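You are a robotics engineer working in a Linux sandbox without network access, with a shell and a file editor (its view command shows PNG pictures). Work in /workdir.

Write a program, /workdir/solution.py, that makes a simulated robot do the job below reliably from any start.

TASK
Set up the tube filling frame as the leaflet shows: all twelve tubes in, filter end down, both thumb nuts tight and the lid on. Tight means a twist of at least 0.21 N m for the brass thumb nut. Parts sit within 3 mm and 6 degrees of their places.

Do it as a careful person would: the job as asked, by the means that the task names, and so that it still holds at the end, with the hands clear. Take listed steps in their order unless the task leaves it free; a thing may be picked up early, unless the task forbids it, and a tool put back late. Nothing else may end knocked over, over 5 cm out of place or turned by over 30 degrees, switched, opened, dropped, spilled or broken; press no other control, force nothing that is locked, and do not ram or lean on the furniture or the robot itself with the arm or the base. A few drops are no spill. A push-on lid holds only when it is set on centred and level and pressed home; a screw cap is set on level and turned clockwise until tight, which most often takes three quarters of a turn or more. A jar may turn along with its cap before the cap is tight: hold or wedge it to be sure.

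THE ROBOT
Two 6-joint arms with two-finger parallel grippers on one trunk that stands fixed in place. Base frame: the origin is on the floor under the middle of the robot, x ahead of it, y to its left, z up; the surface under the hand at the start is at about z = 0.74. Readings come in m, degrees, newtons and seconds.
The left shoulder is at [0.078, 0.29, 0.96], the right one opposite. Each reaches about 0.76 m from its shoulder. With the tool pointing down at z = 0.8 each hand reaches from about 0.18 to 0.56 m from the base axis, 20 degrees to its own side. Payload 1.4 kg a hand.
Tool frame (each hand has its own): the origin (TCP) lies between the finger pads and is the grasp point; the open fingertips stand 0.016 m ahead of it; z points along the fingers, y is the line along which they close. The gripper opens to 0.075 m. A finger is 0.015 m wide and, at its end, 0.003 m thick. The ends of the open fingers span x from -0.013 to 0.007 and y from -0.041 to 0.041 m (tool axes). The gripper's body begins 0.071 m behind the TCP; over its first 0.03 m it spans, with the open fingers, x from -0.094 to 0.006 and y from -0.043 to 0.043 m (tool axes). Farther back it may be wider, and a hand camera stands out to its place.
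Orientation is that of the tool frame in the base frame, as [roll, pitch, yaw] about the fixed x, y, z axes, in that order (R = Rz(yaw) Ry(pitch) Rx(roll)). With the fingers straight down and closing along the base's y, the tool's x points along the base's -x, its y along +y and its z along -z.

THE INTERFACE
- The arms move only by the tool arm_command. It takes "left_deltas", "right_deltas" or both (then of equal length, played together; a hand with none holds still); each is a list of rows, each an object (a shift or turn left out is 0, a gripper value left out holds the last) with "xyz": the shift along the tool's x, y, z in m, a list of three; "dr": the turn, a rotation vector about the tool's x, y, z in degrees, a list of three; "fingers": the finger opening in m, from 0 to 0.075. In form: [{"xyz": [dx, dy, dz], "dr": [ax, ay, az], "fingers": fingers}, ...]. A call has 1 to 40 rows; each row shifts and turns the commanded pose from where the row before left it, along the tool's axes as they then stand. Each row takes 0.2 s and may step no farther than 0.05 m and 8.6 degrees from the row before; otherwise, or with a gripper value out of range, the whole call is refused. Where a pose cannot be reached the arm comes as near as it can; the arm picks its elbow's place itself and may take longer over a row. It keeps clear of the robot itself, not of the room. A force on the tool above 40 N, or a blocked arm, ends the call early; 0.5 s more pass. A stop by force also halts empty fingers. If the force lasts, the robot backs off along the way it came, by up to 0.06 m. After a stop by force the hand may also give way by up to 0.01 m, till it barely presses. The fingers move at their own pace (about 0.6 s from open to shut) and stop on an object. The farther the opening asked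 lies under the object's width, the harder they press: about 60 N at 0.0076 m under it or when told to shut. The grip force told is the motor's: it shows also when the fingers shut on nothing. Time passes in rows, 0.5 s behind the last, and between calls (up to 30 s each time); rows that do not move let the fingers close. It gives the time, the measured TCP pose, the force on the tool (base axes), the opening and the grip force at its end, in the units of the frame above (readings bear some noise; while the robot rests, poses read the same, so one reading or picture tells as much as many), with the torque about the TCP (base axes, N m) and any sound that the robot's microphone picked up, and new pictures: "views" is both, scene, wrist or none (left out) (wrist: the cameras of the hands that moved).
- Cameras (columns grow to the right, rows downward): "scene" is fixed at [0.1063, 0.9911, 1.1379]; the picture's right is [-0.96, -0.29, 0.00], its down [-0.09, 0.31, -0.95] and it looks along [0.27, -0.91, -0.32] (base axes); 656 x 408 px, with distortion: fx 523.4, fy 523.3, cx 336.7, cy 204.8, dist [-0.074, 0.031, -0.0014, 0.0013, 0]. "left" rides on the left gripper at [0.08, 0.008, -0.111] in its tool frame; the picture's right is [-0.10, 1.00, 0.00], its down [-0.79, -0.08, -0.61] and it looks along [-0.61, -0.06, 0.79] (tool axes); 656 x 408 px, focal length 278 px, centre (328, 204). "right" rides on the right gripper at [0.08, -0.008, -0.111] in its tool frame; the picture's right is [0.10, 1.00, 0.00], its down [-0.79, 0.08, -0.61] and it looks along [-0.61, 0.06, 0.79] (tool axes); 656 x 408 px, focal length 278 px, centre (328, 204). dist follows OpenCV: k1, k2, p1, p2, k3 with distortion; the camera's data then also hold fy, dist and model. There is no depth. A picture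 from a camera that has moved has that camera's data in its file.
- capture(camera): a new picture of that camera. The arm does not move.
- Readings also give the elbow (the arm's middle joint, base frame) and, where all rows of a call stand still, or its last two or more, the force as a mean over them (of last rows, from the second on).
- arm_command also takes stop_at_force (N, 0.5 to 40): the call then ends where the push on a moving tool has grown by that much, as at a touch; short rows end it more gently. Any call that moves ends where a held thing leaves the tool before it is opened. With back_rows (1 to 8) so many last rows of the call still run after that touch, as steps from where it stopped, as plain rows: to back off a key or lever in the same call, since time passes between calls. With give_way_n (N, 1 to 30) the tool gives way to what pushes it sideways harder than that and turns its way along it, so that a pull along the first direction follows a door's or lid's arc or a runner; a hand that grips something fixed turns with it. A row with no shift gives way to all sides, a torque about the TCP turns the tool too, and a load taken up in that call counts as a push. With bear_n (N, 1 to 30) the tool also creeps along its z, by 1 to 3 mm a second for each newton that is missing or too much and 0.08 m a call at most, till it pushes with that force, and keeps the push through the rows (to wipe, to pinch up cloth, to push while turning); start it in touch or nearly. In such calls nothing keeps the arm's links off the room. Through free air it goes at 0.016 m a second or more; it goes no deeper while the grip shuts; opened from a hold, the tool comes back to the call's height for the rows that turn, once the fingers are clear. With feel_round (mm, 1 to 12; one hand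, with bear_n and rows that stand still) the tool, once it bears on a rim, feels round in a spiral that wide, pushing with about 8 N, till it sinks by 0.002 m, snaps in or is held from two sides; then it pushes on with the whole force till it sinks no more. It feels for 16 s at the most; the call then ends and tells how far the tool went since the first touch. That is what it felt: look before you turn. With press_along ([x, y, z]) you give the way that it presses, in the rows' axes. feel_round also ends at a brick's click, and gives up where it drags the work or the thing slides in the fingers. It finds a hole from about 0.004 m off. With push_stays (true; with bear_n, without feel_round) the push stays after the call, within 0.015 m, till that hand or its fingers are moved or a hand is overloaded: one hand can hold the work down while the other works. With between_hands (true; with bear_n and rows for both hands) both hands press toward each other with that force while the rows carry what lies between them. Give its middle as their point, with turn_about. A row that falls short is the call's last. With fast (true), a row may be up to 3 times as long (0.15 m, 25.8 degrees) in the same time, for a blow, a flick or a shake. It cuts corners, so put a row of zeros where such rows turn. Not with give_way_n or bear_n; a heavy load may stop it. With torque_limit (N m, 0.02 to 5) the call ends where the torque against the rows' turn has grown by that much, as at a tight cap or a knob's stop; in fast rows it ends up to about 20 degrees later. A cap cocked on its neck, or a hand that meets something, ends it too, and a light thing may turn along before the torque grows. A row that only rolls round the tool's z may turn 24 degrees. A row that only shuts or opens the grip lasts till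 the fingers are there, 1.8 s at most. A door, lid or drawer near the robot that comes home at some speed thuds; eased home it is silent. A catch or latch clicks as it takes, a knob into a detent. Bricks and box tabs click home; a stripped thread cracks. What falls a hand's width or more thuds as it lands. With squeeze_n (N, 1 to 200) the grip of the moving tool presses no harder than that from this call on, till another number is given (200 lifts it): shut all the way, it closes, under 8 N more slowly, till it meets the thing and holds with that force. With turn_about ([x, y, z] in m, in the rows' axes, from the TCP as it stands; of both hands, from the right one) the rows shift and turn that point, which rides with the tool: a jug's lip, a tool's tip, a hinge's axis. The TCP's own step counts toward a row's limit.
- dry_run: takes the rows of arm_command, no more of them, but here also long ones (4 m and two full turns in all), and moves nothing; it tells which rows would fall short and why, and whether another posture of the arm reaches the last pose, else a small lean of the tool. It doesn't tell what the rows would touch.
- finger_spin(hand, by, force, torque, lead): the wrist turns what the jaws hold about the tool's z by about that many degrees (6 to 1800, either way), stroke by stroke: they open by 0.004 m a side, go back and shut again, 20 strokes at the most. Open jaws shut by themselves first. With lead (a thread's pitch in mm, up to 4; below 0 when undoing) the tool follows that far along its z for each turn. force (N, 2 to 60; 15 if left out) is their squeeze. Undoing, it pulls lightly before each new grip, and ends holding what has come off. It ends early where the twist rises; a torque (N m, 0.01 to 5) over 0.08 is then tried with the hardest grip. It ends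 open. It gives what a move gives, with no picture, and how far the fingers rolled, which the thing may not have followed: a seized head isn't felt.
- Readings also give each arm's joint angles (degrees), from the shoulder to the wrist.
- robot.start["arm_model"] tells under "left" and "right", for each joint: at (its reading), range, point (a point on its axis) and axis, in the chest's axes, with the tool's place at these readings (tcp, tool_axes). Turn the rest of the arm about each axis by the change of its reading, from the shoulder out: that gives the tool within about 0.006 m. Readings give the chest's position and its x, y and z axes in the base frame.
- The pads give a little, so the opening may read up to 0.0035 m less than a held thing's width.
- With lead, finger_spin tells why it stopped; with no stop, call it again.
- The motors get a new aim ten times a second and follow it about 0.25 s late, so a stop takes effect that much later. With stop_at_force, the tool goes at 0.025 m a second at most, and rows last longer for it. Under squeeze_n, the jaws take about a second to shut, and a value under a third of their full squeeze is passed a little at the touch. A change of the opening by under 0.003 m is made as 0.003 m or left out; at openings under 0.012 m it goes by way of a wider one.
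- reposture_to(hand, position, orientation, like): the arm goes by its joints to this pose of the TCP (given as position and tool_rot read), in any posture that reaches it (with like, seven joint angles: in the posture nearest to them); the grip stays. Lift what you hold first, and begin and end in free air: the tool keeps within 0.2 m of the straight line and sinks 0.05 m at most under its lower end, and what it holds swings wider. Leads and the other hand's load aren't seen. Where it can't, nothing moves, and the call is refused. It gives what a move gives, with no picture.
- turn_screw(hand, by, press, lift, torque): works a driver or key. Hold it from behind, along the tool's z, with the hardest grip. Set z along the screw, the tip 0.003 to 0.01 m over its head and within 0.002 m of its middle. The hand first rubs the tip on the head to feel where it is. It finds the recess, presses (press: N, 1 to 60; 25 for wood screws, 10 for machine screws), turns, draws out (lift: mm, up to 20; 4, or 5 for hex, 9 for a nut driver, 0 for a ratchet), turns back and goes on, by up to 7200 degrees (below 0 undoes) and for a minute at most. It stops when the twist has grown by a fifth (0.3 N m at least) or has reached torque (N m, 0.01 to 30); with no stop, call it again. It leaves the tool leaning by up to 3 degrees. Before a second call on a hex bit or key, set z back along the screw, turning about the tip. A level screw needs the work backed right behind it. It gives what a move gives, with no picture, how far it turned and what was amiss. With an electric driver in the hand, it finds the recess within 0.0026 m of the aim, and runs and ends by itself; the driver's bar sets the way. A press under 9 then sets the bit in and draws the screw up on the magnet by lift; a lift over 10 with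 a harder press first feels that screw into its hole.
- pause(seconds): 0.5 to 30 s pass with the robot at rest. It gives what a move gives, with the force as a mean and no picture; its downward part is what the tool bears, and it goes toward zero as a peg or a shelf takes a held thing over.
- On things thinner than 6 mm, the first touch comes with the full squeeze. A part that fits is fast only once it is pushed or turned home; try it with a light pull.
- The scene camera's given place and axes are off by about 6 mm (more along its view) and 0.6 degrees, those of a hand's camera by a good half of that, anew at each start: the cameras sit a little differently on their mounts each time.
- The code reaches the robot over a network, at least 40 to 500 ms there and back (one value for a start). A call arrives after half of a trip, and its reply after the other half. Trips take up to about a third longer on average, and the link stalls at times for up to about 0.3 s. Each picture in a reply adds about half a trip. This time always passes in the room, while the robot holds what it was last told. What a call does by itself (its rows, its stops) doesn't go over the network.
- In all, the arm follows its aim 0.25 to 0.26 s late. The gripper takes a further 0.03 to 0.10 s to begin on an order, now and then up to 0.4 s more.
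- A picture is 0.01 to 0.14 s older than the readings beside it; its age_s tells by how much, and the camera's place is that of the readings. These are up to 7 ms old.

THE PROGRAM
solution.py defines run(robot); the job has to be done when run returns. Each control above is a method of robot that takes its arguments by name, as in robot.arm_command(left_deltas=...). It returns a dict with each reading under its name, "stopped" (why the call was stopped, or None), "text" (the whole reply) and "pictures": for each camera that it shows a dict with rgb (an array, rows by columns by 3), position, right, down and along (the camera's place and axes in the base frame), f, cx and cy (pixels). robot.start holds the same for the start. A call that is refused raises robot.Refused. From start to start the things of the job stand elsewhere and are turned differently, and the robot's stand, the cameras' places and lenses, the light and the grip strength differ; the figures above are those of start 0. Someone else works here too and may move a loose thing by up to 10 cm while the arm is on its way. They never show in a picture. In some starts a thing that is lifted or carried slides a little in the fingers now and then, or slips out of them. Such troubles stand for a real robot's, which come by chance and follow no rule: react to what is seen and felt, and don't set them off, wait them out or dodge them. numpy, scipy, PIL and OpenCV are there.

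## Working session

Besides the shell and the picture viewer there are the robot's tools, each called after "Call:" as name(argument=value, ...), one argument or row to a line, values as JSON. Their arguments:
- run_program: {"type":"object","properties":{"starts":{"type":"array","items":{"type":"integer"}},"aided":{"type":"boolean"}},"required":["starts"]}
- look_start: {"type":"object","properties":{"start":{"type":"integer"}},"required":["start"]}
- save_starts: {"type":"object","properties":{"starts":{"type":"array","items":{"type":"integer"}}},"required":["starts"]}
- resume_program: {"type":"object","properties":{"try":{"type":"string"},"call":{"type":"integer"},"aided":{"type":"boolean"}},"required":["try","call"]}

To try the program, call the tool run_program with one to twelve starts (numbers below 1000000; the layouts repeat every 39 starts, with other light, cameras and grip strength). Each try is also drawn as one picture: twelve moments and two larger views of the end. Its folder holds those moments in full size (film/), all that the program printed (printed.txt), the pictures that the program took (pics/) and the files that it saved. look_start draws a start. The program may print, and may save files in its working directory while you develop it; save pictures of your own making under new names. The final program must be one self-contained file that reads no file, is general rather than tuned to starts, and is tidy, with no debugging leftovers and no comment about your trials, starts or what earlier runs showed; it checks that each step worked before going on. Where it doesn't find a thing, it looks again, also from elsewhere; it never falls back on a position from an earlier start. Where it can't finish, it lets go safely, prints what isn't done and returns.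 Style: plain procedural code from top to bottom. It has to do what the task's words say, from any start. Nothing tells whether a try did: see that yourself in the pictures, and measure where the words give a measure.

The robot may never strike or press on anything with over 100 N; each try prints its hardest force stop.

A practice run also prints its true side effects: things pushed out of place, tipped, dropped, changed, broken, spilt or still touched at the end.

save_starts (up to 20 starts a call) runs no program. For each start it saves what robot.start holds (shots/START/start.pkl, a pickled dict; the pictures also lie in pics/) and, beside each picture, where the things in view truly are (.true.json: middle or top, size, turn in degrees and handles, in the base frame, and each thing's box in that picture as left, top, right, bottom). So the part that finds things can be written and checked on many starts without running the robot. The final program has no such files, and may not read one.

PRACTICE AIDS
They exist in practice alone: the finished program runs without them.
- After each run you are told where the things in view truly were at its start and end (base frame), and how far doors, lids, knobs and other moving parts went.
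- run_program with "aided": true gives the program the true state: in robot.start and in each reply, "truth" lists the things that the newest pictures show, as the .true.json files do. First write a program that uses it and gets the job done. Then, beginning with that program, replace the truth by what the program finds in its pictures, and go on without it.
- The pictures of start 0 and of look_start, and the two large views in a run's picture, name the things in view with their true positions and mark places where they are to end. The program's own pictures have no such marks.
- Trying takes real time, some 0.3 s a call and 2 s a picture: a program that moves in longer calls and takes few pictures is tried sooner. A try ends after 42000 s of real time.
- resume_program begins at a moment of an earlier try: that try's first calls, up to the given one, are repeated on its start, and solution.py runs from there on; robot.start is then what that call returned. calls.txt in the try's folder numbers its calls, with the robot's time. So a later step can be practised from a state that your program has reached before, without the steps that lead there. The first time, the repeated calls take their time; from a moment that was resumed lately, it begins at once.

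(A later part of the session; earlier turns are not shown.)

```bash
cd /workdir; cat src/g_job.py
```

```text
# ---------------------------------------------------------------- handling

MISHAPS = (RuntimeError, LookupError, ValueError)
SQUEEZE = {"base": 200, "pad": 200, "block": 200, "tray": 200, "tube": 22, "sleeve": 20, "nut": 20, "lid": 20}


def make_room(hand, poses):
    """Note where a hand is going to work, and park the other one if it is near."""
    angles = true_joints(hand, np.vstack([shift(0, 0, 60) @ np.array(poses), poses]))
    S["posture"] = hand, angles[len(poses)]
    if arm_gap(hand, np.vstack([line(angles_now(hand), angles[0]), angles])).min() < 50:
        park(OTHER[hand])


def approach(hand, name, offset, opening):
    """Go over a pose given on a part, and look. Gives whether the part is still as it was thought to be."""
    expected, root = where(name), S["parent"][name] or name
    make_room(hand, [expected @ offset])
    view = observe(travel(hand, above(hand, expected @ offset, opening), opening, look=True))
    if not view["shown"] & {name, root}:
        locate(root)
        make_room(hand, [expected @ offset])
        travel(hand, above(hand, expected @ offset, opening), opening)
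    points = part_points(name)
    return length(apply(where(name), points) - apply(expected, points)).max() < 8


def come_down(hand, goal, within=1.2, heights=(12,)):
    """Go down to a pose by stages. A touch within the last few mm counts as being there."""
    travel(hand, shift(0, 0, heights[0]) @ goal)
    for height, lower in zip(heights, heights[1:] + (0,)):
        settle(hand, shift(0, 0, height) @ goal, within=within)
        slide(hand, shift(0, 0, lower) @ goal, 6, rest=2)
    for _ in range(2):
        miss = (goal - tool(hand))[:3, 3]
        if (miss[2] < -1.2 or length(miss[:2]) > 2 * within) and not (touches(hand) and length(miss) < 4.5):
            creep(hand, (0, 0, 0), miss * (0.6, 0.6, 1 if miss[2] < 0 else 0.5))


def grip(hand, name, firmly=False):
    """Shut the fingers, and check by their opening that the part is between them."""
    set_fingers(hand, 0, 6, squeeze_n=200 if firmly else SQUEEZE[kind(name)])
    if not -4.5 < S["opening"][hand] - WIDTH[kind(name)] < 3 + 12 * abs(tool(hand)[2, 1]):
        gap = S["opening"][hand]
        S["doubted"].add(name)
        set_fingers(hand, OPENING[kind(name)], 4)
        raise RuntimeError(f"the fingers met {gap:.0f} mm instead of the {kind(name)}")


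def pick(hand, name, grasp):
    """Take a part and lift it clear. Gives whether it was still there to be taken."""
    taking, holding = grasp
    if not approach(hand, name, taking, OPENING[kind(name)]):
        return False
    come_down(hand, where(name) @ taking, heights=(30, 8) if kind(name) in ("tube", "sleeve") else (14,))
    grip(hand, name)
    held = inverse(holding) @ taking @ inverse(tool(hand)) @ where(name)
    held[1, 3] -= (held @ holding)[1, 3]
    lean = abs(np.arcsin(taking[2, 1])) / DEG
    set_pose(name, hand, tool(hand) @ held, spread((1 + lean / 4, 1, 1 + lean / 4), (1, 0.7, 1 + lean / 4)), tool(hand))
    S["hold"][name] = holding
    slide(hand, shift(0, 0, 30 if kind(name) == "tube" else 15) @ tool(hand), 8, afresh=MASS[kind(name)] > 0.1)
    check_hold(hand, name, rise(hand, look=True))
    return True


def check_hold(hand, name, view):
    """Check by the opening and by a picture that a part is in the hand; in doubt, the other hand has a look."""
    if S["opening"][hand] < WIDTH[kind(name)] - 5:
        raise RuntimeError(f"the {kind(name)} has slipped out")
    if name not in observe(view)["shown"] | view["hidden"] and name not in look_at_part(name)["shown"]:
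        S["doubted"].add(name)
        raise RuntimeError(f"the {kind(name)} doesn't sit in the hand as it should")
    return view


def let_go(hand, name, parent, pose, deviations):
    """Open the fingers, draw back and look. Till the part shows at this pose, it is in doubt."""
    set_pose(name, parent, pose, deviations)
    S["doubted"].add(name)
    set_fingers(hand, OPENING[kind(name)] - 3 * (name in TUBES), 4)
    observe(rise(hand, look=True))


def put_on_table(hand, name, onward, keep_clear=None):
    """Set a held part down. One that hangs askew is set down as it was taken, which brings it level."""
    holds, as_meant = holds_on(name)
    costs = np.array([IMPOSSIBLE * (name in S["doubted"]), 1 if as_meant else 6])
    _, _, hold, spot = stage_plan(name, {hand: (holds, costs)}, onward, keep_clear)
    if spot is None:
        raise RuntimeError(f"no room to set the {kind(name)} down")
    make_room(hand, [spot @ holds[hold]])
    view = travel(hand, above(hand, spot @ holds[hold], S["opening"][hand]), look=True)
    if hold and not as_meant:
        set_pose(name, hand, tool(hand) @ inverse(holds[hold]), spread(3, 3))
    else:
        observe(view)
    come_down(hand, shift(0, 0, -1) @ spot @ inverse(S["pose"][name]), 1.5)
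    pose = where(name)
    let_go(hand, name, None, flat(pose[0, 3], pose[1, 3], heading(pose)), on_table(2, 2))


def hole_points(name):
    """The points of a part that have to meet a post or a hole."""
    return np.array([(x, 0.0, 0.0) for x in (POSTS if name in LONG_PARTS + ("lid",) else (0,))])


def seat_errors(name, seat):
    """How far a held part's hole points are from its seat: sideways and upward."""
    misses = apply(where(name), hole_points(name)) - apply(where(SEATS[kind(name)][0]) @ seat, hole_points(name))
    return length(misses[:, :2]).max(), misses[:, 2].max()


def line_up(hand, name, seat, height, nudge):
    """Bring a held part over its seat, by pictures of both hands."""
    for attempt in range(5):
        goal = shift(*nudge, height) @ where(SEATS[kind(name)][0]) @ seat @ inverse(S["pose"][name])
        if settle(hand, goal, S["pose"][name][:3, 3], 0.7, 0.5 if len(hole_points(name)) > 1 else 1.2) and attempt > 0:
            return
        if attempt < 4:
            check_hold(hand, name, picture(hand))
        if attempt == 0:
            watch_over(hand, name, seat)


def watch_over(hand, name, seat):
    """Look at a held part and its seat with the other hand, across the line of sight of the hand that holds it."""
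    support, _, _, depth = SEATS[kind(name)]
    heights = (-75, -35, 0, 20) if name in LONG_PARTS else (-5, 5, 15, 25, 35)
    round_about = [(x, y, depth + z) for z in heights for x, y in ((-7, 0), (7, 0), (0, -7), (0, 7))]
    points = apply(where(support) @ seat, (hole_points(name)[:, None] + round_about).reshape(-1, 3))
    across = points.mean(0) - (tool(hand) @ S["mount"][hand])[:3, 3]
    view = look_at(points, ("base", support, name), [OTHER[hand]], across)
    if not view["shown"] & {"base", support}:
        locate("base")
    return view


def thread(hand, name, seat):
    """Start a held part onto its posts or into its hole; where it stands on the edge, lift it and try beside."""
    depth = SEATS[kind(name)][3]
    push = min(depth + 1, 12 if name in LONG_PARTS else 9)
    lead = S["lead"].setdefault((hand, kind(name)), 0.4 * unit((where(name) - SHOULDER[hand])[:2, 3]))
    for attempt in range(12):
        nudge = 0.4 * np.sqrt(max(attempt - 2, 0)) * np.array([np.cos(2.4 * attempt), np.sin(2.4 * attempt)])
        line_up(hand, name, seat, depth + 3.5, nudge + lead)
        sink = seat_errors(name, seat)[1] - depth + push
        view = slide(hand, shift(0, 0, -sink) @ tool(hand), 2.5, rest=2, look=True)
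        loosen(name, spread(1.5, 1.5), tool(hand))
        check_hold(hand, name, view)
        watch_over(hand, name, seat)
        sideways, height = seat_errors(name, seat)
        if sideways < 3.5 and height < depth - 0.55 * push:
            lead *= 0.9
            return
        lead[:] = np.clip(lead - 0.3 * (where(name) - where(SEATS[kind(name)][0]) @ seat)[:2, 3].clip(-2, 2), -1.5, 1.5)
        slide(hand, shift(0, 0, depth + 6 - height) @ tool(hand), 4, afresh=True)
        loosen(name, spread(1, 1), tool(hand))
    raise RuntimeError(f"the {kind(name)} doesn't go onto its place")


def put_in_frame(hand, name):
    """Seat a held part. Gives False if this hold doesn't allow it."""
    support, _, _, depth = SEATS[kind(name)]
    holds, as_meant = holds_on(name)
    costs, drops = seat_costs(hand, name, seat_poses(name), holds[:1 + as_meant], obstacles())
    costs[:, 1:] += 1
    if (costs.min() >= IMPOSSIBLE or name in S["doubted"]) and name not in TUBES:
        return False
    place, _, spin = best(costs)
    seat, drop = free_seats(name)[place] @ symmetries(name)[spin], drops[best(costs)]

    def goal(height):
        return shift(0, 0, height) @ where(support) @ seat @ inverse(S["pose"][name])

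    make_room(hand, [goal(0), goal(depth)])
    view = check_hold(hand, name, travel(hand, above(hand, goal(depth + 8), S["opening"][hand]), look=True))
    if not view["shown"] & {"base", support}:
        watch_over(hand, name, seat)
    travel(hand, goal(depth + 8))
    thread(hand, name, seat)
    press = 6 if name == "lid" else 1
    slide(hand, shift(0, 0, drop - press - seat_errors(name, seat)[1]) @ tool(hand), 5, stop_at_force=28)
    let_go(hand, name, support, where(support) @ seat, spread(0.8 if kind(name) == "tube" else 0.3, (0.4, 0.4, 1.5)))
    return True


def tow(name, post, way, path):
    """Tow a flat part by a fingertip in its post hole, or the base by its post."""
    maps = obstacles(family(name))
    path = tow_cost(name, post, path, maps)[1]
    start, end = tow_ends(post, path)
    _, hand, hold = tow_hold(name, start, end, maps)
    if hand is None:
        raise RuntimeError(f"no hand can tow the {kind(name)}")
    hold = inverse(where(name)) @ hold
    make_room(hand, [shift(*(end - start)) @ where(name) @ hold])
    if not approach(hand, name, shift(0, 0, 6) @ hold, OPENING["base"] * (name == "base")):
        return
    begin_at = where(name) @ hold
    if name == "base":
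        come_down(hand, begin_at)
        grip(hand, name)
    else:
        come_down(hand, shift(*-way, 2) @ begin_at, 0.8, (5,))
        slide(hand, shift(*begin_at[:2, 3] - way - tool(hand)[:2, 3], -9) @ tool(hand), 3)
    try:
        haul(hand, end - start + 3 * way * (name != "base"), name == "base")
    finally:
        gone = (tool(hand) - begin_at)[:2, 3]
        pose = flat(*path[int(np.clip(gone @ way / TOW_STEP + 0.5, 0, len(path) - 1))])
        set_pose(name, None, shift(*start + gone - apply(pose, (post, 0, 0))[:2]) @ pose, on_table(8, 14))
        if name == "base":
            set_fingers(hand, OPENING["base"], 4)
    if name != "base":
        slide(hand, shift(0, 0, 22) @ tool(hand), 6, afresh=True)
    if name not in observe(rise(hand, look=True))["shown"]:
        locate(name)


def haul(hand, stretch, lifting):
    """Walk the hand over a level stretch, lifting the end of what it grips or else pressing its fingertip in."""
    start, distance, way = tool(hand), length(stretch), unit(stretch)
    bear(hand, np.array((0, 0, 6) if lifting else (*3 * way, -3)))
    if lifting and (tool(hand) - start)[2, 3] < 7:
        bear(hand, np.array((0, 0, 8.5)))
    marks = [-np.inf] * 3 + [0]
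    while marks[-1] < distance - 5 and marks[-1] > marks[-4] + 8:
        goal = shift(*min(distance, marks[-1] + 25) * way, 3 if lifting else (tool(hand) - start)[2, 3]) @ start
        slide(hand, goal, 8, rest=0)
        marks.append((tool(hand) - start)[:2, 3] @ way)
    if lifting:
        slide(hand, shift(0, 0, (start - tool(hand))[2, 3]) @ tool(hand), 8, rest=0)
    bear(hand, np.zeros(3))


def draw_in(name):
    """Bring a nut in from beyond the usual grasps. The hand lies on its side and pinches the rim of the head.

    The nut hangs askew in this pinch, so the fingers open by stages. They leave it with the head midway between them.
    """
    _, hand, hold, stretch = pinch_plan(name)
    if hand is None:
        raise RuntimeError("the nut is out of reach")
    back = shift(*25 * unit(stretch))
    if not approach(hand, name, inverse(where(name)) @ back @ upright(name) @ hold, PINCH_OPENING):
        return
    come_down(hand, back @ upright(name) @ hold)
    observe(picture(hand))
    start = upright(name) @ hold
    slide(hand, start, 3, rest=2)
    settle(hand, start, (1, 0, 16), 1.2)
    try:
        set_fingers(hand, 0, 6, squeeze_n=SQUEEZE["nut"])
        if not 9 < S["opening"][hand] < 16:
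            raise RuntimeError("the fingers have missed the nut's rim")
        for step in ((0, 0, 5), (*stretch, 5), (*stretch, 1)):
            slide(hand, shift(*step) @ start, 4, rest=2)
    finally:
        for opening in (16, PINCH_OPENING):
            set_fingers(hand, opening, 4)
        gone = (tool(hand) - start)[:2, 3]
        set_pose(name, None, shift(*gone) @ where(name), on_table(2, 6))
        settle(hand, shift(*gone + 3 * unit(stretch), 1) @ start, (1, 0, 16), 1.2)
        slide(hand, back @ shift(*gone, 2) @ start, 5)
    if name not in observe(rise(hand, look=True))["shown"]:
        locate(name)


def set_aside(name, onward, keep_clear):
    """Move a part out of an area. Gives whether a hand can do that."""
    _, hand, grasp = relay_plan(name, onward, keep_clear)
    if hand and pick(hand, name, grasp):
        put_on_table(hand, name, onward, keep_clear)
    return hand is not None


def tow_or_clear(name, moves, blockers):
    """Take the first step of a plan of tows: set aside what is in its way, else tow."""
    onward, margin = (grasp_costs, 60) if name == "base" else (onward_costs, 25)
    if not blockers:
        tow(name, *moves[0])
    elif not any(set_aside(other, onward(other), swept(name, moves, margin)) for other in blockers):
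        raise RuntimeError(f"the way of the {name} can't be cleared")


def bring_in(name):
    """One step toward having a part in reach that no hand can take where it is."""
    moves, blockers = fetch_plan(name) if name in LONG_PARTS else ([], [])
    if moves:
        return tow_or_clear(name, moves, blockers)
    lane, neighbours = lane_to(name)
    if any(set_aside(other, onward_costs(other), lane) for other in neighbours):
        return
    if neighbours and reach_to(neighbours[0]) < reach_to(name) - 30:
        bring_in(neighbours[0])
    elif name in NUTS and where(name)[2, 2] > 0.9:
        draw_in(name)
    else:
        raise RuntimeError(f"the {kind(name)} is out of reach")


def station_base():
    """One step toward having the base where the hands can work on it. Gives whether it is there."""
    moves, blockers = tow_plan("base", station_costs, lambda pose, maps: 0)
    if moves:
        tow_or_clear("base", moves, blockers)
    return not moves


def advance(name):
    """One step toward having a part in the frame. Gives whether it is there."""
    if seated(name):
        return True
    hand = carrier(name)
    if hand:
        if not put_in_frame(hand, name):
            put_on_table(hand, name, onward_costs(name))
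        return False
    cost, hand, grasp = direct_plan(name)
    if cost >= IMPOSSIBLE:
        _, hand, grasp = relay_plan(name, onward_costs(name))
    if hand:
        pick(hand, name, grasp)
    else:
        bring_in(name)
    return False


def free_hand(hand):
    """After a mishap: give up what has left the fingers, and bring the hand into free air."""
    for name in children(hand):
        if S["opening"][hand] < WIDTH[kind(name)] - 5 or "left the tool" in (S["reply"]["stopped"] or ""):
            forget(name)
    if not children(hand) and 3 < S["opening"][hand] < 60 and S["reply"][hand + "_finger_force"] > 3:
        set_fingers(hand, S["opening"][hand] + 12, 4)
    rise(hand)


def recover():
    for hand in sorted(SIDE, key=children, reverse=True):
        free_hand(hand)


def set_down_strays(wanted=()):
    """Set down what the hands hold, other than these parts. Gives whether there was anything."""
    strays = [name for hand in SIDE for name in children(hand) if name not in wanted]
    for name in strays:
        put_on_table(carrier(name), name, grasp_costs(name))
    return bool(strays)


def persist(step, *arguments):
    """Repeat a step till it tells that it is done, recovering from mishaps and making sure of parts in doubt."""
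    S["failures"], shaken = [], False
    for _ in range(30):
        try:
            if shaken:
                recover()
            shaken = False
            clear_doubts()
            if not set_down_strays(arguments) and step(*arguments):
                return
        except MISHAPS as mishap:
            print("Trying again:", mishap)
            shaken = True
            S["failures"].append(S["posture"])
            if len(S["failures"]) > 5:
                raise
    raise RuntimeError("the work doesn't come to an end")


def next_tube():
    shoulder = SHOULDER[nearer_hand("rack")][:3, 3]
    return min((name for name in TUBES if not seated(name)), key=lambda name: length(where(name)[:3, 3] - shoulder))
```

```bash
cd /workdir; cat src/h_end.py; cat src/d_move.py
```

```text
# ---------------------------------------------------------------- nuts, lid and the whole job

TRAY_PLATE, PITCH, STROKE_OPENING = 9, 1.25, 39
# torques in N m, as read: of a nut that is down, and the most that the wrist's friction takes
DOWN_TWIST, MOST_FRICTION = 0.15, 0.13
# torques beyond that friction: the aim, what will do where the grip slips, and the limit
TWIST, LEAST_TWIST, TWIST_LIMIT = 0.32, 0.25, 0.55


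def stroke_plan(name):
    """The longest clockwise turn that a hand can give a nut: its cost, the hand, and the tool's poses about the nut.

    A nearly straight arm holds its height badly, so it is only used where nothing else will do.
    """
    maps, centre, plans = obstacles([name]), upright(name), [(np.inf, None, None)]
    for hand, tilt, (least_bend, toll) in itertools.product(SIDE, (0, 8, 16, 25, 35, 45), ((47, 0), (41, 1), (0, 3))):
        tools = turn(2, azimuth(hand, centre) + np.arange(100, -101, -5) * DEG) @ gripping(-2, 16.5, 0, tilt)
        angles = true_joints(hand, centre @ tools)
        good = ((pose_costs(hand, centre @ tools, STROKE_OPENING, maps) < IMPOSSIBLE)
                & (joint_room(hand, angles) > 3 * DEG) & (angles[:, 2] > least_bend * DEG))
        tools = tools[max(np.split(np.arange(len(good)), np.flatnonzero(~good)), key=len)[1:]]
        if len(tools) > 6 and pose_costs(hand, shift(0, 0, 40) @ centre @ tools[len(tools) // 2]) < IMPOSSIBLE:
            plans.append((30 / len(tools) + tilt / 40 + toll, hand, tools))
    return min(plans, key=lambda plan: plan[0])


def nut_gap(name):
    return (where(name) - where("tray"))[2, 3] - TRAY_PLATE


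def swing(hand, name, tools, end, speed=40, **options):
    """Turn the hand about a nut, from the nearest of these poses to the one with this number."""
    start = (tools[:, :3, :3] * tool(hand)[:3, :3]).sum((1, 2)).argmax()
    numbers = np.r_[np.arange(start, end, 1 if end > start else -1)[1:], end]
    angles = true_joints(hand, upright(name) @ tools[numbers])
    return follow(hand, [np.vstack([angles_now(hand), angles])], speed, **options)


def stroke(hand, name, tools, enough=None):
    """Grip a nut and turn it. Gives how far the hand turned, and the torques that it felt.

    A light grip turns it in one go, and slips once it is down. Where a torque is asked for, a firm grip turns it
    step by step, till that has been felt twice.
    """
    observe(swing(hand, name, tools, 0, look=True, rest=2))
    for _ in range(3):
        settle(hand, upright(name) @ tools[0], within=1.2)
        if abs(upright(name) @ tools[0] - tool(hand))[2, 3] < 3:
            break
    grip(hand, name, bool(enough))
    start, twists = tool(hand), [0]
    try:
        for end in range(1, len(tools)) if enough else [len(tools) - 1]:
            swing(hand, name, tools, end, 5 if enough else 40, torque_limit=TWIST_LIMIT)
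            twists.append(S["reply"][hand + "_torque"][2])
            if enough and sorted(twists)[-2] > enough:
                break
    except RuntimeError:
        twists.append(TWIST_LIMIT * ("torque" in (S["reply"]["stopped"] or "")))
    set_fingers(hand, STROKE_OPENING, 3)
    turned = (heading(start) - heading(tool(hand)) + 0.5) % (2 * np.pi) - 0.5
    S["pose"][name][2, 3] -= np.clip(nut_gap(name), 0, PITCH * max(turned, 0) / (2 * np.pi))
    loosen(name, spread(0, (0, 0, 0.5)))
    return turned, twists[1:]


def run_down(hand, name, tools):
    """Turn a nut till it is felt or seen to be down. Gives the torque that the wrist's friction took."""
    left, twists = np.inf, []
    while left > 0 and not (twists and twists[-1] > DOWN_TWIST and nut_gap(name) < 1):
        turned, felt = stroke(hand, name, tools)
        left, twists = min(left - max(turned, 0.5), 2 * np.pi * (nut_gap(name) / PITCH + 1.5)), twists + felt
    return min(np.median(twists), MOST_FRICTION)


def tighten(name):
    """Screw a nut down, first putting it back if it has come off. Gives whether it is tight on the tray."""
    if not advance(name):
        return False
    _, hand, tools = stroke_plan(name)
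    if hand is None:
        raise RuntimeError("no hand can turn the nut")
    middle = len(tools) // 2
    make_room(hand, upright(name) @ tools)
    if not approach(hand, name, inverse(where(name)) @ upright(name) @ tools[middle], STROKE_OPENING):
        return False
    come_down(hand, upright(name) @ tools[middle])
    friction, twists = run_down(hand, name, tools), [0]
    for _ in range(2 + 80 // len(tools)):
        twists = sorted(twists + stroke(hand, name, tools, friction + TWIST)[1])
        if twists[-2] > friction + TWIST:
            break
    observe(swing(hand, name, tools, middle, look=True, rest=2))
    rise(hand)
    if twists[-2] < friction + LEAST_TWIST or nut_gap(name) > 2:
        raise RuntimeError("the nut doesn't come tight")
    return True


def assemble(done):
    """Do the leaflet's steps, and note each one that is done."""
    if "survey" not in done:
        survey()
        done.append("survey")
    for step in STEPS[len(done):]:
        if step == "base":
            persist(station_base)
        elif step.startswith("tight"):
            persist(tighten, step[6:])
        else:
            persist(advance, next_tube() if kind(step) == "tube" else step)
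        done.append(step)


def withdraw(hand):
    """Set down what a hand still holds, and take it away from the work."""
    free_hand(hand)
    set_down_strays(children(OTHER[hand]))
    park(hand)


STEPS = ["survey", "base", "pad", "block"] + TUBES + SLEEVES + ["tray"] + NUTS + ["tight " + n for n in NUTS] + ["lid"]


def run(robot):
    begin(robot)
    done = []
    try:
        assemble(done)
    except MISHAPS as mishap:
        print("Giving up:", mishap, "- not done:", ", ".join(STEPS[len(done):]))
    for hand in sorted(SIDE, key=children, reverse=True):
        try:
            withdraw(hand)
        except MISHAPS as mishap:
            print(f"The {hand} hand isn't clear:", mishap)
# ---------------------------------------------------------------- moving

FRICTION = np.array([0.03, 0.22, 0.1, 0.4, 0.36, 0.45]) * DEG
STIFFNESS = np.array([80, 80, 80, 10, 10, 10])
ELBOW_SCATTER = 0.22 * DEG


def pointing(x, y, z, yaw, tilt=0, lean=0):
    """A tool pose with the fingers down, tilted away from the camera and leaning toward one finger (degrees)."""
    return shift(x, y, z) @ turn(2, yaw * DEG) @ turn(1, (180 - tilt) * DEG) @ turn(0, lean * DEG)


def control(name, **arguments):
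    try:
        note_readings(getattr(S["robot"], name)(**arguments))
    except S["robot"].Refused as refusal:
        raise RuntimeError(f"the robot refuses: {refusal}") from refusal
    return S["reply"]


def command(hand, aims, fingers=None, look=False, **options):
    """Send rows that lead the commanded pose through these joint readings."""
    for start in range(0, len(aims), 40):
        poses = link_frames(hand, np.vstack([S["aim"][hand], aims[start:start + 40]]))[6]
        steps = [to_step(step) for step in inverse(poses[:-1]) @ poses[1:]]
        rows = [dict(xyz=(step[3:] / 1000).round(7).tolist(), dr=(step[:3] / DEG).round(5).tolist()) for step in steps]
        if fingers is not None and start == 0:
            rows[0]["fingers"] = fingers / 1000
        views = "wrist" if look and start + 40 >= len(aims) else "none"
        reply = control("arm_command", **{hand + "_deltas": rows}, views=views, **options)
        S["aim"][hand] = aims[start:start + 40][-1]
        if reply["stopped"] or "out of reach" in reply["text"]:
            S["aim"][hand], S["slack"][hand], S["bias"][hand] = S["joints"][hand], np.zeros(6), np.zeros(6)
            if not reply["stopped"]:
                # as after a stop, make the commanded pose the measured one
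                control("reposture_to", hand=hand, position=reply[hand + "_position"],
                        orientation=reply[hand + "_tool_rot"], like=reply[hand + "_joint angles"])
            if reply["stopped"] or np.any(np.round(steps, 6)):
                raise RuntimeError(reply["stopped"] or "out of reach")
    return picture(hand, reply["pictures"]) if look else None


def picture(hand, pictures=()):
    if hand not in pictures:
        pictures = S["robot"].capture(camera=hand)["pictures"]
    return make_view(hand, pictures[hand])


def set_fingers(hand, opening, rows=2, look=False, **options):
    return command(hand, np.tile(S["aim"][hand], (rows, 1)), opening, look, **options)


def timed(hand, leg, speed):
    """One posture for each row of a leg, easing in and out."""
    poses = link_frames(hand, leg)[6]
    turns = np.arccos((((poses[1:, :3, :3] * poses[:-1, :3, :3]).sum((1, 2)) - 1) / 2).clip(-1, 1))
    gaps = np.maximum(length(np.diff(poses[:, :3, 3], axis=0)) / speed, turns / (min(7.5, 0.4 * speed) * DEG))
    gaps = np.maximum(gaps, abs(np.diff(leg, axis=0)).max(1) / (8 * DEG))
    progress = np.r_[0, np.cumsum(gaps + 1e-9)]
    for count in itertools.count(1):
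        paces = np.minimum(1, np.minimum(np.arange(count) + 1, count - np.arange(count)) / 3)
        if paces.sum() >= progress[-1]:
            marks = np.cumsum(paces) / paces.sum() * progress[-1]
            return np.array([np.interp(marks, progress, column) for column in leg.T]).T


def drive(hand, readings, bias=None, rest=1, **options):
    """Move through joint readings, the first being the present ones, aiming ahead of the joints' friction.

    The aim keeps its present offset from the readings, unless another is given for the end.
    """
    offset, slack, aims = S["aim"][hand] - S["slack"][hand] - readings[0], S["slack"][hand], []
    offsets = np.linspace(offset, offset if bias is None else bias, len(readings))
    for before, after, offset in zip(readings, readings[1:], offsets[1:]):
        slack = np.where(abs(after - before) > 0.01 * DEG, FRICTION * np.sign(after - before), slack)
        aims.append(after + offset + slack)
    S["slack"][hand] = slack
    return command(hand, np.array(aims + aims[-1:] * rest), **options)


def droop(hand, joints):
    """How far the aim has to lie beyond these readings to bear the hand's load."""
    return -gravity_torques(hand, joints, loads(hand)) / STIFFNESS


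def learn_bias(hand):
    """At rest in free air, note how far the readings stay behind the aim."""
    lag = S["aim"][hand] - S["slack"][hand] - S["joints"][hand] - droop(hand, S["joints"][hand])
    S["bias"][hand] = (S["bias"][hand] + lag.clip(-3 * DEG, 3 * DEG)) / 2


def follow(hand, legs, speeds=40, afresh=False, **options):
    """Move along legs of true joint angles at so many mm a row. Afresh, the aim sheds what a touch has added."""
    angles = np.vstack([legs[0][:1]] + [timed(hand, *each) for each in zip(legs, np.broadcast_to(speeds, len(legs)))])
    if joint_room(hand, angles).min() < min(-4 * DEG, joint_room(hand, angles[0]) - 3 * DEG):
        raise RuntimeError(f"the {hand} arm can't reach there")
    readings = np.array([readings_at(hand, each) for each in angles])
    return drive(hand, readings, S["bias"][hand] + droop(hand, readings[-1]) if afresh else None, **options)


def slide(hand, goal, speed=12, **options):
    """Move the tool straight to a pose."""
    return follow(hand, [straight(hand, tool(hand), goal)], speed, **options)


def travel(hand, goal, opening=None, look=False):
    """Move the tool to a pose by a free way, slowly near things. The fingers change their opening only in free air."""
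    legs = route(hand, goal, S["opening"][hand] if opening is None else max(opening, S["opening"][hand]))
    legs = [(leg, speed) for leg, speed in zip(legs, [24] + [30 if children(hand) else 42] * (len(legs) - 2) + [16])
            if abs(leg[-1] - leg[0]).max() > 0.02 * DEG]
    if opening is not None and abs(opening - S["opening"][hand]) > 2 and len(legs) > 1:
        follow(hand, *zip(legs.pop(0)), rest=0)
    if not legs:
        return set_fingers(hand, opening, look=look)
    view = follow(hand, *zip(*legs), True, rest=2, fingers=opening, look=look)
    learn_bias(hand)
    return view


def rise(hand, look=False):
    """Take the hand and its load up into free air."""
    return travel(hand, above(hand, tool(hand), S["opening"][hand]), look=look)


def levers(hand, point):
    """How a point of the tool moves with each joint."""
    pose, jacobian = true_tool(hand, S["joints"][hand])
    twists = jacobian[:, ARM_SLOT[hand]][:, OFFSET]
    return np.cross(twists[:3].T, apply(pose, point)).T + twists[3:]


def bear(hand, force, point=(0, 0, 0)):
    """Stay in place and push with a force in N, by aiming as far beyond as the soft joints give."""
    joints = S["joints"][hand]
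    bias = S["bias"][hand] + droop(hand, joints) + force @ levers(hand, point) / 1000 / STIFFNESS
    drive(hand, np.tile(joints, (6, 1)), bias)


def touches(hand):
    return S["reply"][hand + "_contact_force"][2] > 10


def creep(hand, point, miss):
    """Shift a point of the tool a little in free air, sparing the sticky wrist joints."""
    if touches(hand):
        raise RuntimeError(f"the {hand} hand has met something")
    arm = levers(hand, point)[:, :3]
    change = np.pad(np.linalg.solve(arm.T @ arm + 25 ** 2 * np.eye(3), arm.T @ miss), (0, 3))
    if abs(change).max() > 15 * DEG:
        raise RuntimeError(f"the {hand} hand is far from its aim")
    drive(hand, S["joints"][hand] + np.linspace(0, change, 2 + int(length(miss) / 4)), rest=0)


def settle(hand, goal, point=(0, 0, 0), within=1.0, turned=1.5):
    """Correct the tool till a point of it is where the goal has it. Gives whether it was there already.

    The elbow comes to rest somewhere else after every move, so its share of the miss is only partly made up for.
    """
    for attempt in range(5):
        miss, scatter = apply(goal, point) - apply(tool(hand), point), ELBOW_SCATTER * levers(hand, point)[:, 2]
        weighted = np.linalg.solve(within ** 2 * np.diag([1, 1, 4]) + np.outer(scatter, scatter), miss)
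        if length(to_step(inverse(tool(hand)) @ goal)[:3]) > turned * DEG and attempt < 3:
            slide(hand, goal, 4, rest=2)
        elif miss @ weighted > 1:
            creep(hand, point, 0.9 * miss - 0.35 * scatter * (scatter @ weighted))
        else:
            return attempt == 0
    return False


def park(hand):
    goal = pointing(230, 440 * SIDE[hand], 270, 35 * SIDE[hand])
    if length(tool(hand)[:3, 3] - goal[:3, 3]) > 40:
        travel(hand, goal)


# ---------------------------------------------------------------- looking

# x, y, z, yaw, tilt and lean of the left hand; the right one mirrors them
SURVEY = ((290, 130, 245, -5, 0, 0), (440, 110, 215, -20, 18, 0), (480, 330, 215, -70, 15, -12),
          (520, 380, 215, 15, 22, 0), (340, 230, 215, 60, 0, 10), (280, 440, 235, -10, -6, 0))


def fit_all(view, names):
    view["shares"].update({name: fit(view, name) for name in list(names)})


def missing():
    return [name for name in PARTS[:10] if name not in S["pose"]]


def pin_room(name):
    """Pictures tell only how things lie to each other. Take one part's pose as given, lest all drift off the map."""
    jacobian = where_with_jacobian(name)[1]
    cross = S["cov"] @ jacobian.T
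    shrink(cross, jacobian @ cross, np.diag(spread((90, 90, 0.1), (0.7, 0.7, 100)) ** -2))


def survey():
    """Look over the table with both hands, find all parts and learn the errors of the arms."""
    S["ground"] = with_robot(160)
    for hand in SIDE:
        fit(make_view(hand, S["robot"].start["pictures"][hand]), hand)
    for hand in SIDE:
        fit(set_fingers(hand, 0, 5, look=True, squeeze_n=10), hand)
    prior, views = remember(), []
    park("right")
    for hand, side in SIDE.items():
        for x, y, z, yaw, tilt, lean in SURVEY[::side]:
            views.append(travel(hand, pointing(x, side * y, z, side * yaw, tilt, side * lean), look=True))
        park(hand)
    for number, play in enumerate((8, 4, 1, 1)):
        S["fits"].clear()
        for view in views:
            age_filter(view["hand"], np.inf, play)
            fit_all(view, S["pose"])
            for name in missing():
                if name in ("block", "pad", "lid", "base") and number < 3:
                    note_camera(view)
                    detect([view], name)
            note_camera(view)
        if number == 2:
            map_table(views)
            for name, _ in itertools.product(missing(), range(3)):
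                if name not in S["pose"]:
                    detect(views, name)
        else:
            solve_afresh(views, prior, max(1, play / 2))
    map_table(views)
    for name in children(None)[:1]:
        pin_room(name)
```

```bash
cd /workdir; cat src/a_core.py
```

```text
"""Set up the tube filling frame: pad, block, twelve tubes, sleeves, tray, thumb nuts and lid.

Lengths are in mm, angles in radians, and z counts from the table top. One Kalman filter holds the errors of both
arms and the poses of all parts; every picture of a hand camera corrects it by the parts' edges.
"""
import itertools

import cv2
import numpy as np
from scipy.spatial.transform import Rotation

DEG = np.pi / 180
TABLE_HEIGHT = 740.0
SIDE = {"left": 1, "right": -1}
OTHER = {"left": "right", "right": "left"}
S = {}

# ---------------------------------------------------------------- rigid motions


def shift(x=0.0, y=0.0, z=0.0):
    x, y, z = np.broadcast_arrays(x, y, z)
    pose = np.tile(np.eye(4), x.shape + (1, 1))
    pose[..., 0, 3], pose[..., 1, 3], pose[..., 2, 3] = x, y, z
    return pose


def turn(axis, angle):
    pose = np.tile(np.eye(4), np.shape(angle) + (1, 1))
    i, j = (axis + 1) % 3, (axis + 2) % 3
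    pose[..., i, i] = pose[..., j, j] = np.cos(angle)
    pose[..., j, i], pose[..., i, j] = np.sin(angle), -np.sin(angle)
    return pose


def flat(x, y, yaw=0.0):
    return shift(x, y) @ turn(2, yaw)


def inverse(pose):
    result = pose.copy()
    result[..., :3, :3] = np.swapaxes(pose[..., :3, :3], -1, -2)
    result[..., :3, 3] = -(pose[..., None, :3, 3] @ pose[..., :3, :3])[..., 0, :]
    return result


def apply(pose, points):
    points = np.asarray(points, float)
    if points.ndim == 1:
        return pose[..., :3, :3] @ points + pose[..., :3, 3]
    return points @ np.swapaxes(pose[..., :3, :3], -1, -2) + pose[..., None, :3, 3]


def to_pose(step):
    pose = shift(*step[3:])
    pose[:3, :3] = cv2.Rodrigues(np.array(step[:3], float))[0]
    return pose


def to_step(pose):
    return np.r_[Rotation.from_matrix(pose[:3, :3]).as_rotvec(), pose[:3, 3]]


def adjoint(pose):
    matrix = np.zeros((6, 6))
    matrix[:3, :3] = matrix[3:, 3:] = pose[:3, :3]
    matrix[3:, :3] = np.cross(pose[:3, 3], pose[:3, :3].T).T
    return matrix


def length(vectors):
    return np.linalg.norm(vectors, axis=-1)


def unit(vectors):
    return vectors / (length(vectors)[..., None] + 1e-12)


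def heading(pose):
    return np.arctan2(pose[..., 1, 0], pose[..., 0, 0])


def spread(turns, shifts):
    """Six standard deviations from degrees and mm."""
    return np.r_[np.broadcast_to(turns, 3) * DEG, np.broadcast_to(shifts, 3)]


# ---------------------------------------------------------------- arms

SHOULDER = {hand: shift(60, 300 * side, 220) for hand, side in SIDE.items()}
LINKS = (shift(), shift(20), shift(0, 0, 264), shift(-60, 0, 245), shift(0, 0, 74), shift())
AXES = (2, 1, 1, 1, 0, 2)
WRIST_TO_TCP = shift(44, 0, 166.3)
JOINT_LOW = np.array([-125, -80, -90, -84, -84, -113]) * DEG
JOINT_HIGH = np.array([125, 112, 165, 84, 84, 113]) * DEG
# near the straight arm a degree of the elbow gives little reach, so there it counts for less room
ELBOW_ROOM = np.array([(-60, 14, 22, 31.5, 52, 165), (-120, -5.5, -4, 0, 16, 129)]) * DEG
LINK_MASSES = [(1, (0, 0, 130), 1.4), (2, (-50, 0, 120), 1.0), (3, (20, 0, 50), 0.45), (4, (0, 0, 30), 0.4),
               (5, (5, 0, 80), 0.65)]
OFFSET, SAG, STAND, MOUNT, PLAY = (slice(i, i + 6) for i in range(0, 30, 6))
ARM_SLOT = {"left": slice(0, 30), "right": slice(30, 60)}
PLAY_SPREAD = np.array([0.08, 0.07, 0.07, 0.14, 0.14, 0.22]) * DEG
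ARM_MEAN = np.r_[np.array([0, 0.3, 0, 0, 0, 0, 0, 0.04, 0.04, 0.65, 0.9, 0.3, 0, -0.85, 0]) * DEG, np.zeros(15)]
ARM_SPREAD = np.r_[np.array([1, 0.6, 0.8, 3, 2, 3, 0.01, 0.04, 0.04, 0.3, 0.4, 0.3]) * DEG,
                   spread(0.3, (8, 5, 3)), spread(0.35, 4), PLAY_SPREAD]


def azimuth(hand, pose):
    return np.arctan2(*(pose - SHOULDER[hand])[1::-1, 3])


def link_frames(hand, joints):
    frames, pose = [], SHOULDER[hand]
    for i in range(6):
        pose = pose @ LINKS[i] @ turn(AXES[i], joints[..., i])
        frames.append(pose)
    return frames + [pose @ WRIST_TO_TCP]


def ideal_joints(hand, pose):
    """Joint angles of a faultless arm for tool poses. Out of reach, the elbow's angle falls on below its range."""
    wrist = inverse(SHOULDER[hand]) @ pose @ inverse(WRIST_TO_TCP)
    pan = np.arctan2(wrist[..., 1, 3], wrist[..., 0, 3])
    local = turn(2, -pan) @ wrist
    pitch = np.arctan2(local[..., 0, 2], local[..., 2, 2]) % (2 * np.pi)
    out, up = local[..., 0, 3] - 20 - 74 * np.sin(pitch), local[..., 2, 3] - 74 * np.cos(pitch)
    upper, fore = 264, np.hypot(60, 245)
    cosine = (out ** 2 + up ** 2 - upper ** 2 - fore ** 2) / (2 * upper * fore)
    bend = np.arccos(cosine.clip(-1, 1))
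    shoulder = np.arctan2(out, up) - np.arctan2(fore * np.sin(bend), upper + fore * np.cos(bend))
    elbow = bend + np.arctan2(60, 245) - np.maximum(cosine - 1, 0)
    return np.stack([pan, shoulder, elbow, pitch - shoulder - elbow, -np.arcsin(local[..., 1, 2].clip(-1, 1)),
                     np.arctan2(local[..., 1, 0], local[..., 1, 1])], -1)


def gravity_torques(hand, joints, masses):
    frames, torques = link_frames(hand, joints), np.zeros(6)
    origins, axes = np.array(frames)[:6, :3, 3], np.array(frames)[range(6), :3, AXES]
    for link, point, mass in masses:
        levers = apply(frames[link], point) - origins
        torques[:link + 1] += 0.00981 * mass * (levers[:, 0] * axes[:, 1] - levers[:, 1] * axes[:, 0])[:link + 1]
    return torques


def loads(hand):
    return [(6, S["pose"][name][:3, 3], MASS[kind(name)]) for name in children(hand)]


def weight_torques(hand, joints):
    return gravity_torques(hand, joints, LINK_MASSES + loads(hand))


def stand_error(hand):
    return SHOULDER[hand] @ to_pose(S["arms"][ARM_SLOT[hand]][STAND]) @ inverse(SHOULDER[hand])


def true_tool(hand, joints):
    """The tool's true pose at these joint readings, and how it depends on the filter's state."""
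    errors, torques, stand = S["arms"][ARM_SLOT[hand]], weight_torques(hand, joints), stand_error(hand)
    frames = [stand @ f for f in link_frames(hand, joints + errors[OFFSET] + errors[SAG] * torques + errors[PLAY])]
    axes = np.array([frames[i][:3, AXES[i]] for i in range(6)])
    twists = np.c_[axes, np.cross([f[:3, 3] for f in frames[:6]], axes)].T
    jacobian = np.zeros((6, len(S["cov"])))
    jacobian[:, ARM_SLOT[hand]] = np.c_[twists, twists * torques, adjoint(SHOULDER[hand]), np.zeros((6, 6)), twists]
    return frames[6], jacobian


def true_camera(view):
    hand = view["hand"]
    pose, jacobian = true_tool(hand, view["joints"])
    pose = pose @ S["mount"][hand] @ to_pose(S["arms"][ARM_SLOT[hand]][MOUNT])
    jacobian[:, ARM_SLOT[hand]][:, MOUNT] = adjoint(pose)
    return pose, jacobian


def tool(hand):
    return true_tool(hand, S["joints"][hand])[0]


def true_joints(hand, poses):
    return ideal_joints(hand, inverse(stand_error(hand)) @ poses)


def joint_room(hand, angles):
    """How far true joint angles lie inside their limits."""
    readings = angles - S["arms"][ARM_SLOT[hand]][OFFSET]
    room = np.minimum(readings - JOINT_LOW, JOINT_HIGH - readings).min(-1)
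    return np.minimum(room, np.interp(angles[..., 2], *ELBOW_ROOM))


def readings_at(hand, angles):
    errors = S["arms"][ARM_SLOT[hand]]
    joints = angles - errors[OFFSET] - errors[PLAY]
    return joints - errors[SAG] * weight_torques(hand, joints)


# ---------------------------------------------------------------- parts

WOOD, BLUE, RED, BRASS, YELLOW, CORK, PALE, PAPER, BLACK, LIGHT, ANY = range(11)
POSTS = (-112, 112)
POST_TOP = 151
BLOCK_HOLES = [(28 * i - 70, y) for i in range(6) for y in (-14, 14)]
RACK_HOLES = [(32 * i - 80, y) for i in range(6) for y in (-18, 18)]
# form, colour, x, y, half length or radius, half width, bottom and top; a plate shows only the outline of its top,
# and a wall only the outer side of that
SOLIDS = {
    "base": [("box", BLUE, 0, 0, 134.7, 39.4, 0.8, 14.5)] + [("rod", ANY, x, 0, 4, 4, 15, 149.6) for x in POSTS],
    "pad": [("box", RED, 0, 0, 128, 28, 0.5, 8)],
    "block": [("box", PALE, 0, 0, 128, 28, 0.6, 30)],
    "rack": [("box", ANY, 0, 0, 100, 37, 0, 29.5)],
    "tube": [("rod", PAPER, 0, 0, 3.92, 3.92, 30, 100), ("rod", CORK, 0, 0, 3.92, 3.92, 0, 30)],
    "sleeve": [("rod", BLACK, 0, 0, 11, 11, 0.3, 71)],
    "tray": [("plate", PALE, 0, 0, 127.8, 27.6, 0, 8.5)]
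    + [("wall", PALE, 0, y, 88, 1.4, 9, 22.4) for y in (-26.4, 26.4)]
    + [("wall", ANY, x, 0, 1.2, 25, 9, 22.4) for x in (-86.2, 86.2)],
    "nut": [("rod", BRASS, 0, 0, 14.25, 14.25, 16, 27), ("rod", BRASS, 0, 0, 9, 9, 0, 16)],
    "lid": [("plate", YELLOW, 0, 0, 88, 28, 0, 10), ("rod", BLACK, 0, 0, 9.9, 9.9, 10, 29.3)],
}
# x, y, radius and height of the holes' mouths
HOLES = {
    "pad": [(x, 0, 4.6, 7.5) for x in POSTS],
    "block": [(x, 0, 4.4, 29) for x in POSTS] + [(x, y, 4.3, 28.9) for x, y in BLOCK_HOLES],
    "sleeve": [(0, 0, 4.6, 71)],
    "tray": [(x, 0, 4.2, 8.6) for x in POSTS] + [(x, y, 8.8, 8.6) for x, y in BLOCK_HOLES],
    "nut": [(0, 0, 4.5, 27)],
}
MASS = {"base": 0, "pad": 0.13, "block": 0.45, "tube": 0, "sleeve": 0.03, "tray": 0.35, "nut": 0.06, "lid": 0.06}
TUBES = [f"tube {i + 1}" for i in range(12)]
SLEEVES, NUTS = ["sleeve 1", "sleeve 2"], ["nut 1", "nut 2"]
PARTS = ["base", "pad", "lid", "block", "tray", "rack"] + NUTS + SLEEVES + TUBES
PART_SLOT = {name: slice(60 + 6 * i, 66 + 6 * i) for i, name in enumerate(PARTS)}
LONG_PARTS = ("pad", "block", "tray")


def kind(name):
    return name.split()[0]


def children(parent):
    return [name for name, holder in S["parent"].items() if holder == parent]


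def family(name):
    return [name] + [member for child in children(name) for member in family(child)]


def where(name):
    """A part's pose in the room. Each pose is kept relative to what carries the part."""
    if name is None:
        return np.eye(4)
    if name in SIDE:
        return tool(name)
    return where(S["parent"][name]) @ S["pose"][name]


def upright(name):
    """A frame at a part's place that has the room's axes."""
    return shift(*where(name)[:3, 3])


def where_with_jacobian(name):
    if name is None:
        return np.eye(4), np.zeros((6, len(S["cov"])))
    if name in SIDE:
        return true_tool(name, S["joints"][name])
    pose, jacobian = where_with_jacobian(S["parent"][name])
    pose = pose @ S["pose"][name]
    jacobian[:, PART_SLOT[name]] = adjoint(pose)
    return pose, jacobian


def loosen(name, deviations, frame=None):
    """Add doubt to a part's pose, given about the axes of a frame in the room (by default level, at the part)."""
    pose = where(name)
    if frame is None:
        frame = flat(pose[0, 3], pose[1, 3], heading(pose)) @ shift(0, 0, pose[2, 3])
    factor = adjoint(inverse(pose) @ frame) * deviations
    S["cov"][PART_SLOT[name], PART_SLOT[name]] += factor @ factor.T


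def set_pose(name, parent, pose, deviations, frame=None):
    S["parent"][name], S["pose"][name] = parent, inverse(where(parent)) @ pose
    S["cov"][PART_SLOT[name]] = S["cov"][:, PART_SLOT[name]] = 0
    loosen(name, deviations, frame)


def on_table(degrees, distance):
    return spread((0.05, 0.05, degrees), (distance, distance, 0.2))


def correct(change):
    S["arms"] += change[:60]
    for name in S["pose"]:
        S["pose"][name] = S["pose"][name] @ to_pose(change[PART_SLOT[name]])


def age_filter(hand, travel, amount=1):
    """The play in the joints changes when the arm moves."""
    keep = np.exp(-travel / (12 * DEG))
    slot = np.arange(60)[ARM_SLOT[hand]]
    play, offset = slot[PLAY], slot[OFFSET]
    S["arms"][play] *= keep
    S["cov"][play] *= keep
    S["cov"][:, play] *= keep
    S["cov"][play, play] += (1 - keep ** 2) * (amount * PLAY_SPREAD) ** 2
    S["cov"][offset, offset] += (1 - keep ** 2) * (0.2 * PLAY_SPREAD) ** 2


def note_readings(reply):
    S["reply"] = reply
    for hand in SIDE:
        pose = shift(*(1000 * np.array(reply[hand + "_position"]) - (0, 0, TABLE_HEIGHT)))
        pose[:3, :3] = Rotation.from_euler("xyz", reply[hand + "_tool_rot"], degrees=True).as_matrix()
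        joints = ideal_joints(hand, pose)
        if hand in S["joints"]:
            travel = length(joints - S["joints"][hand])
            age_filter(hand, travel + min(10 * travel, 1.5 * DEG))
        S["joints"][hand], S["opening"][hand] = joints, 1000 * reply[hand + "_opening"]


def begin(robot):
    S.clear()
    S.update(robot=robot, arms=np.tile(ARM_MEAN, 2), parent={}, pose={}, joints={}, opening={}, mount={}, fits={},
             wood={}, cov=np.diag(np.r_[ARM_SPREAD, ARM_SPREAD, np.zeros(6 * len(PARTS))] ** 2))
    note_readings(robot.start)
    S.update(aim=dict(S["joints"]), slack={hand: np.zeros(6) for hand in SIDE}, inland=None, doubted=set(), last={},
             bias={hand: np.zeros(6) for hand in SIDE}, lead={}, hold={}, random=np.random.default_rng(0),
             posture=(None, np.zeros(6)), failures=[])
    for hand in SIDE:
        picture = robot.start["pictures"][hand]
        camera = shift(*(1000 * np.array(picture["position"]) - (0, 0, TABLE_HEIGHT)))
        camera[:3, :3] = Rotation.from_matrix(np.array([picture[k] for k in ("right", "down", "along")]).T).as_matrix()
        S["mount"][hand] = inverse(link_frames(hand, S["joints"][hand])[6]) @ camera
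```

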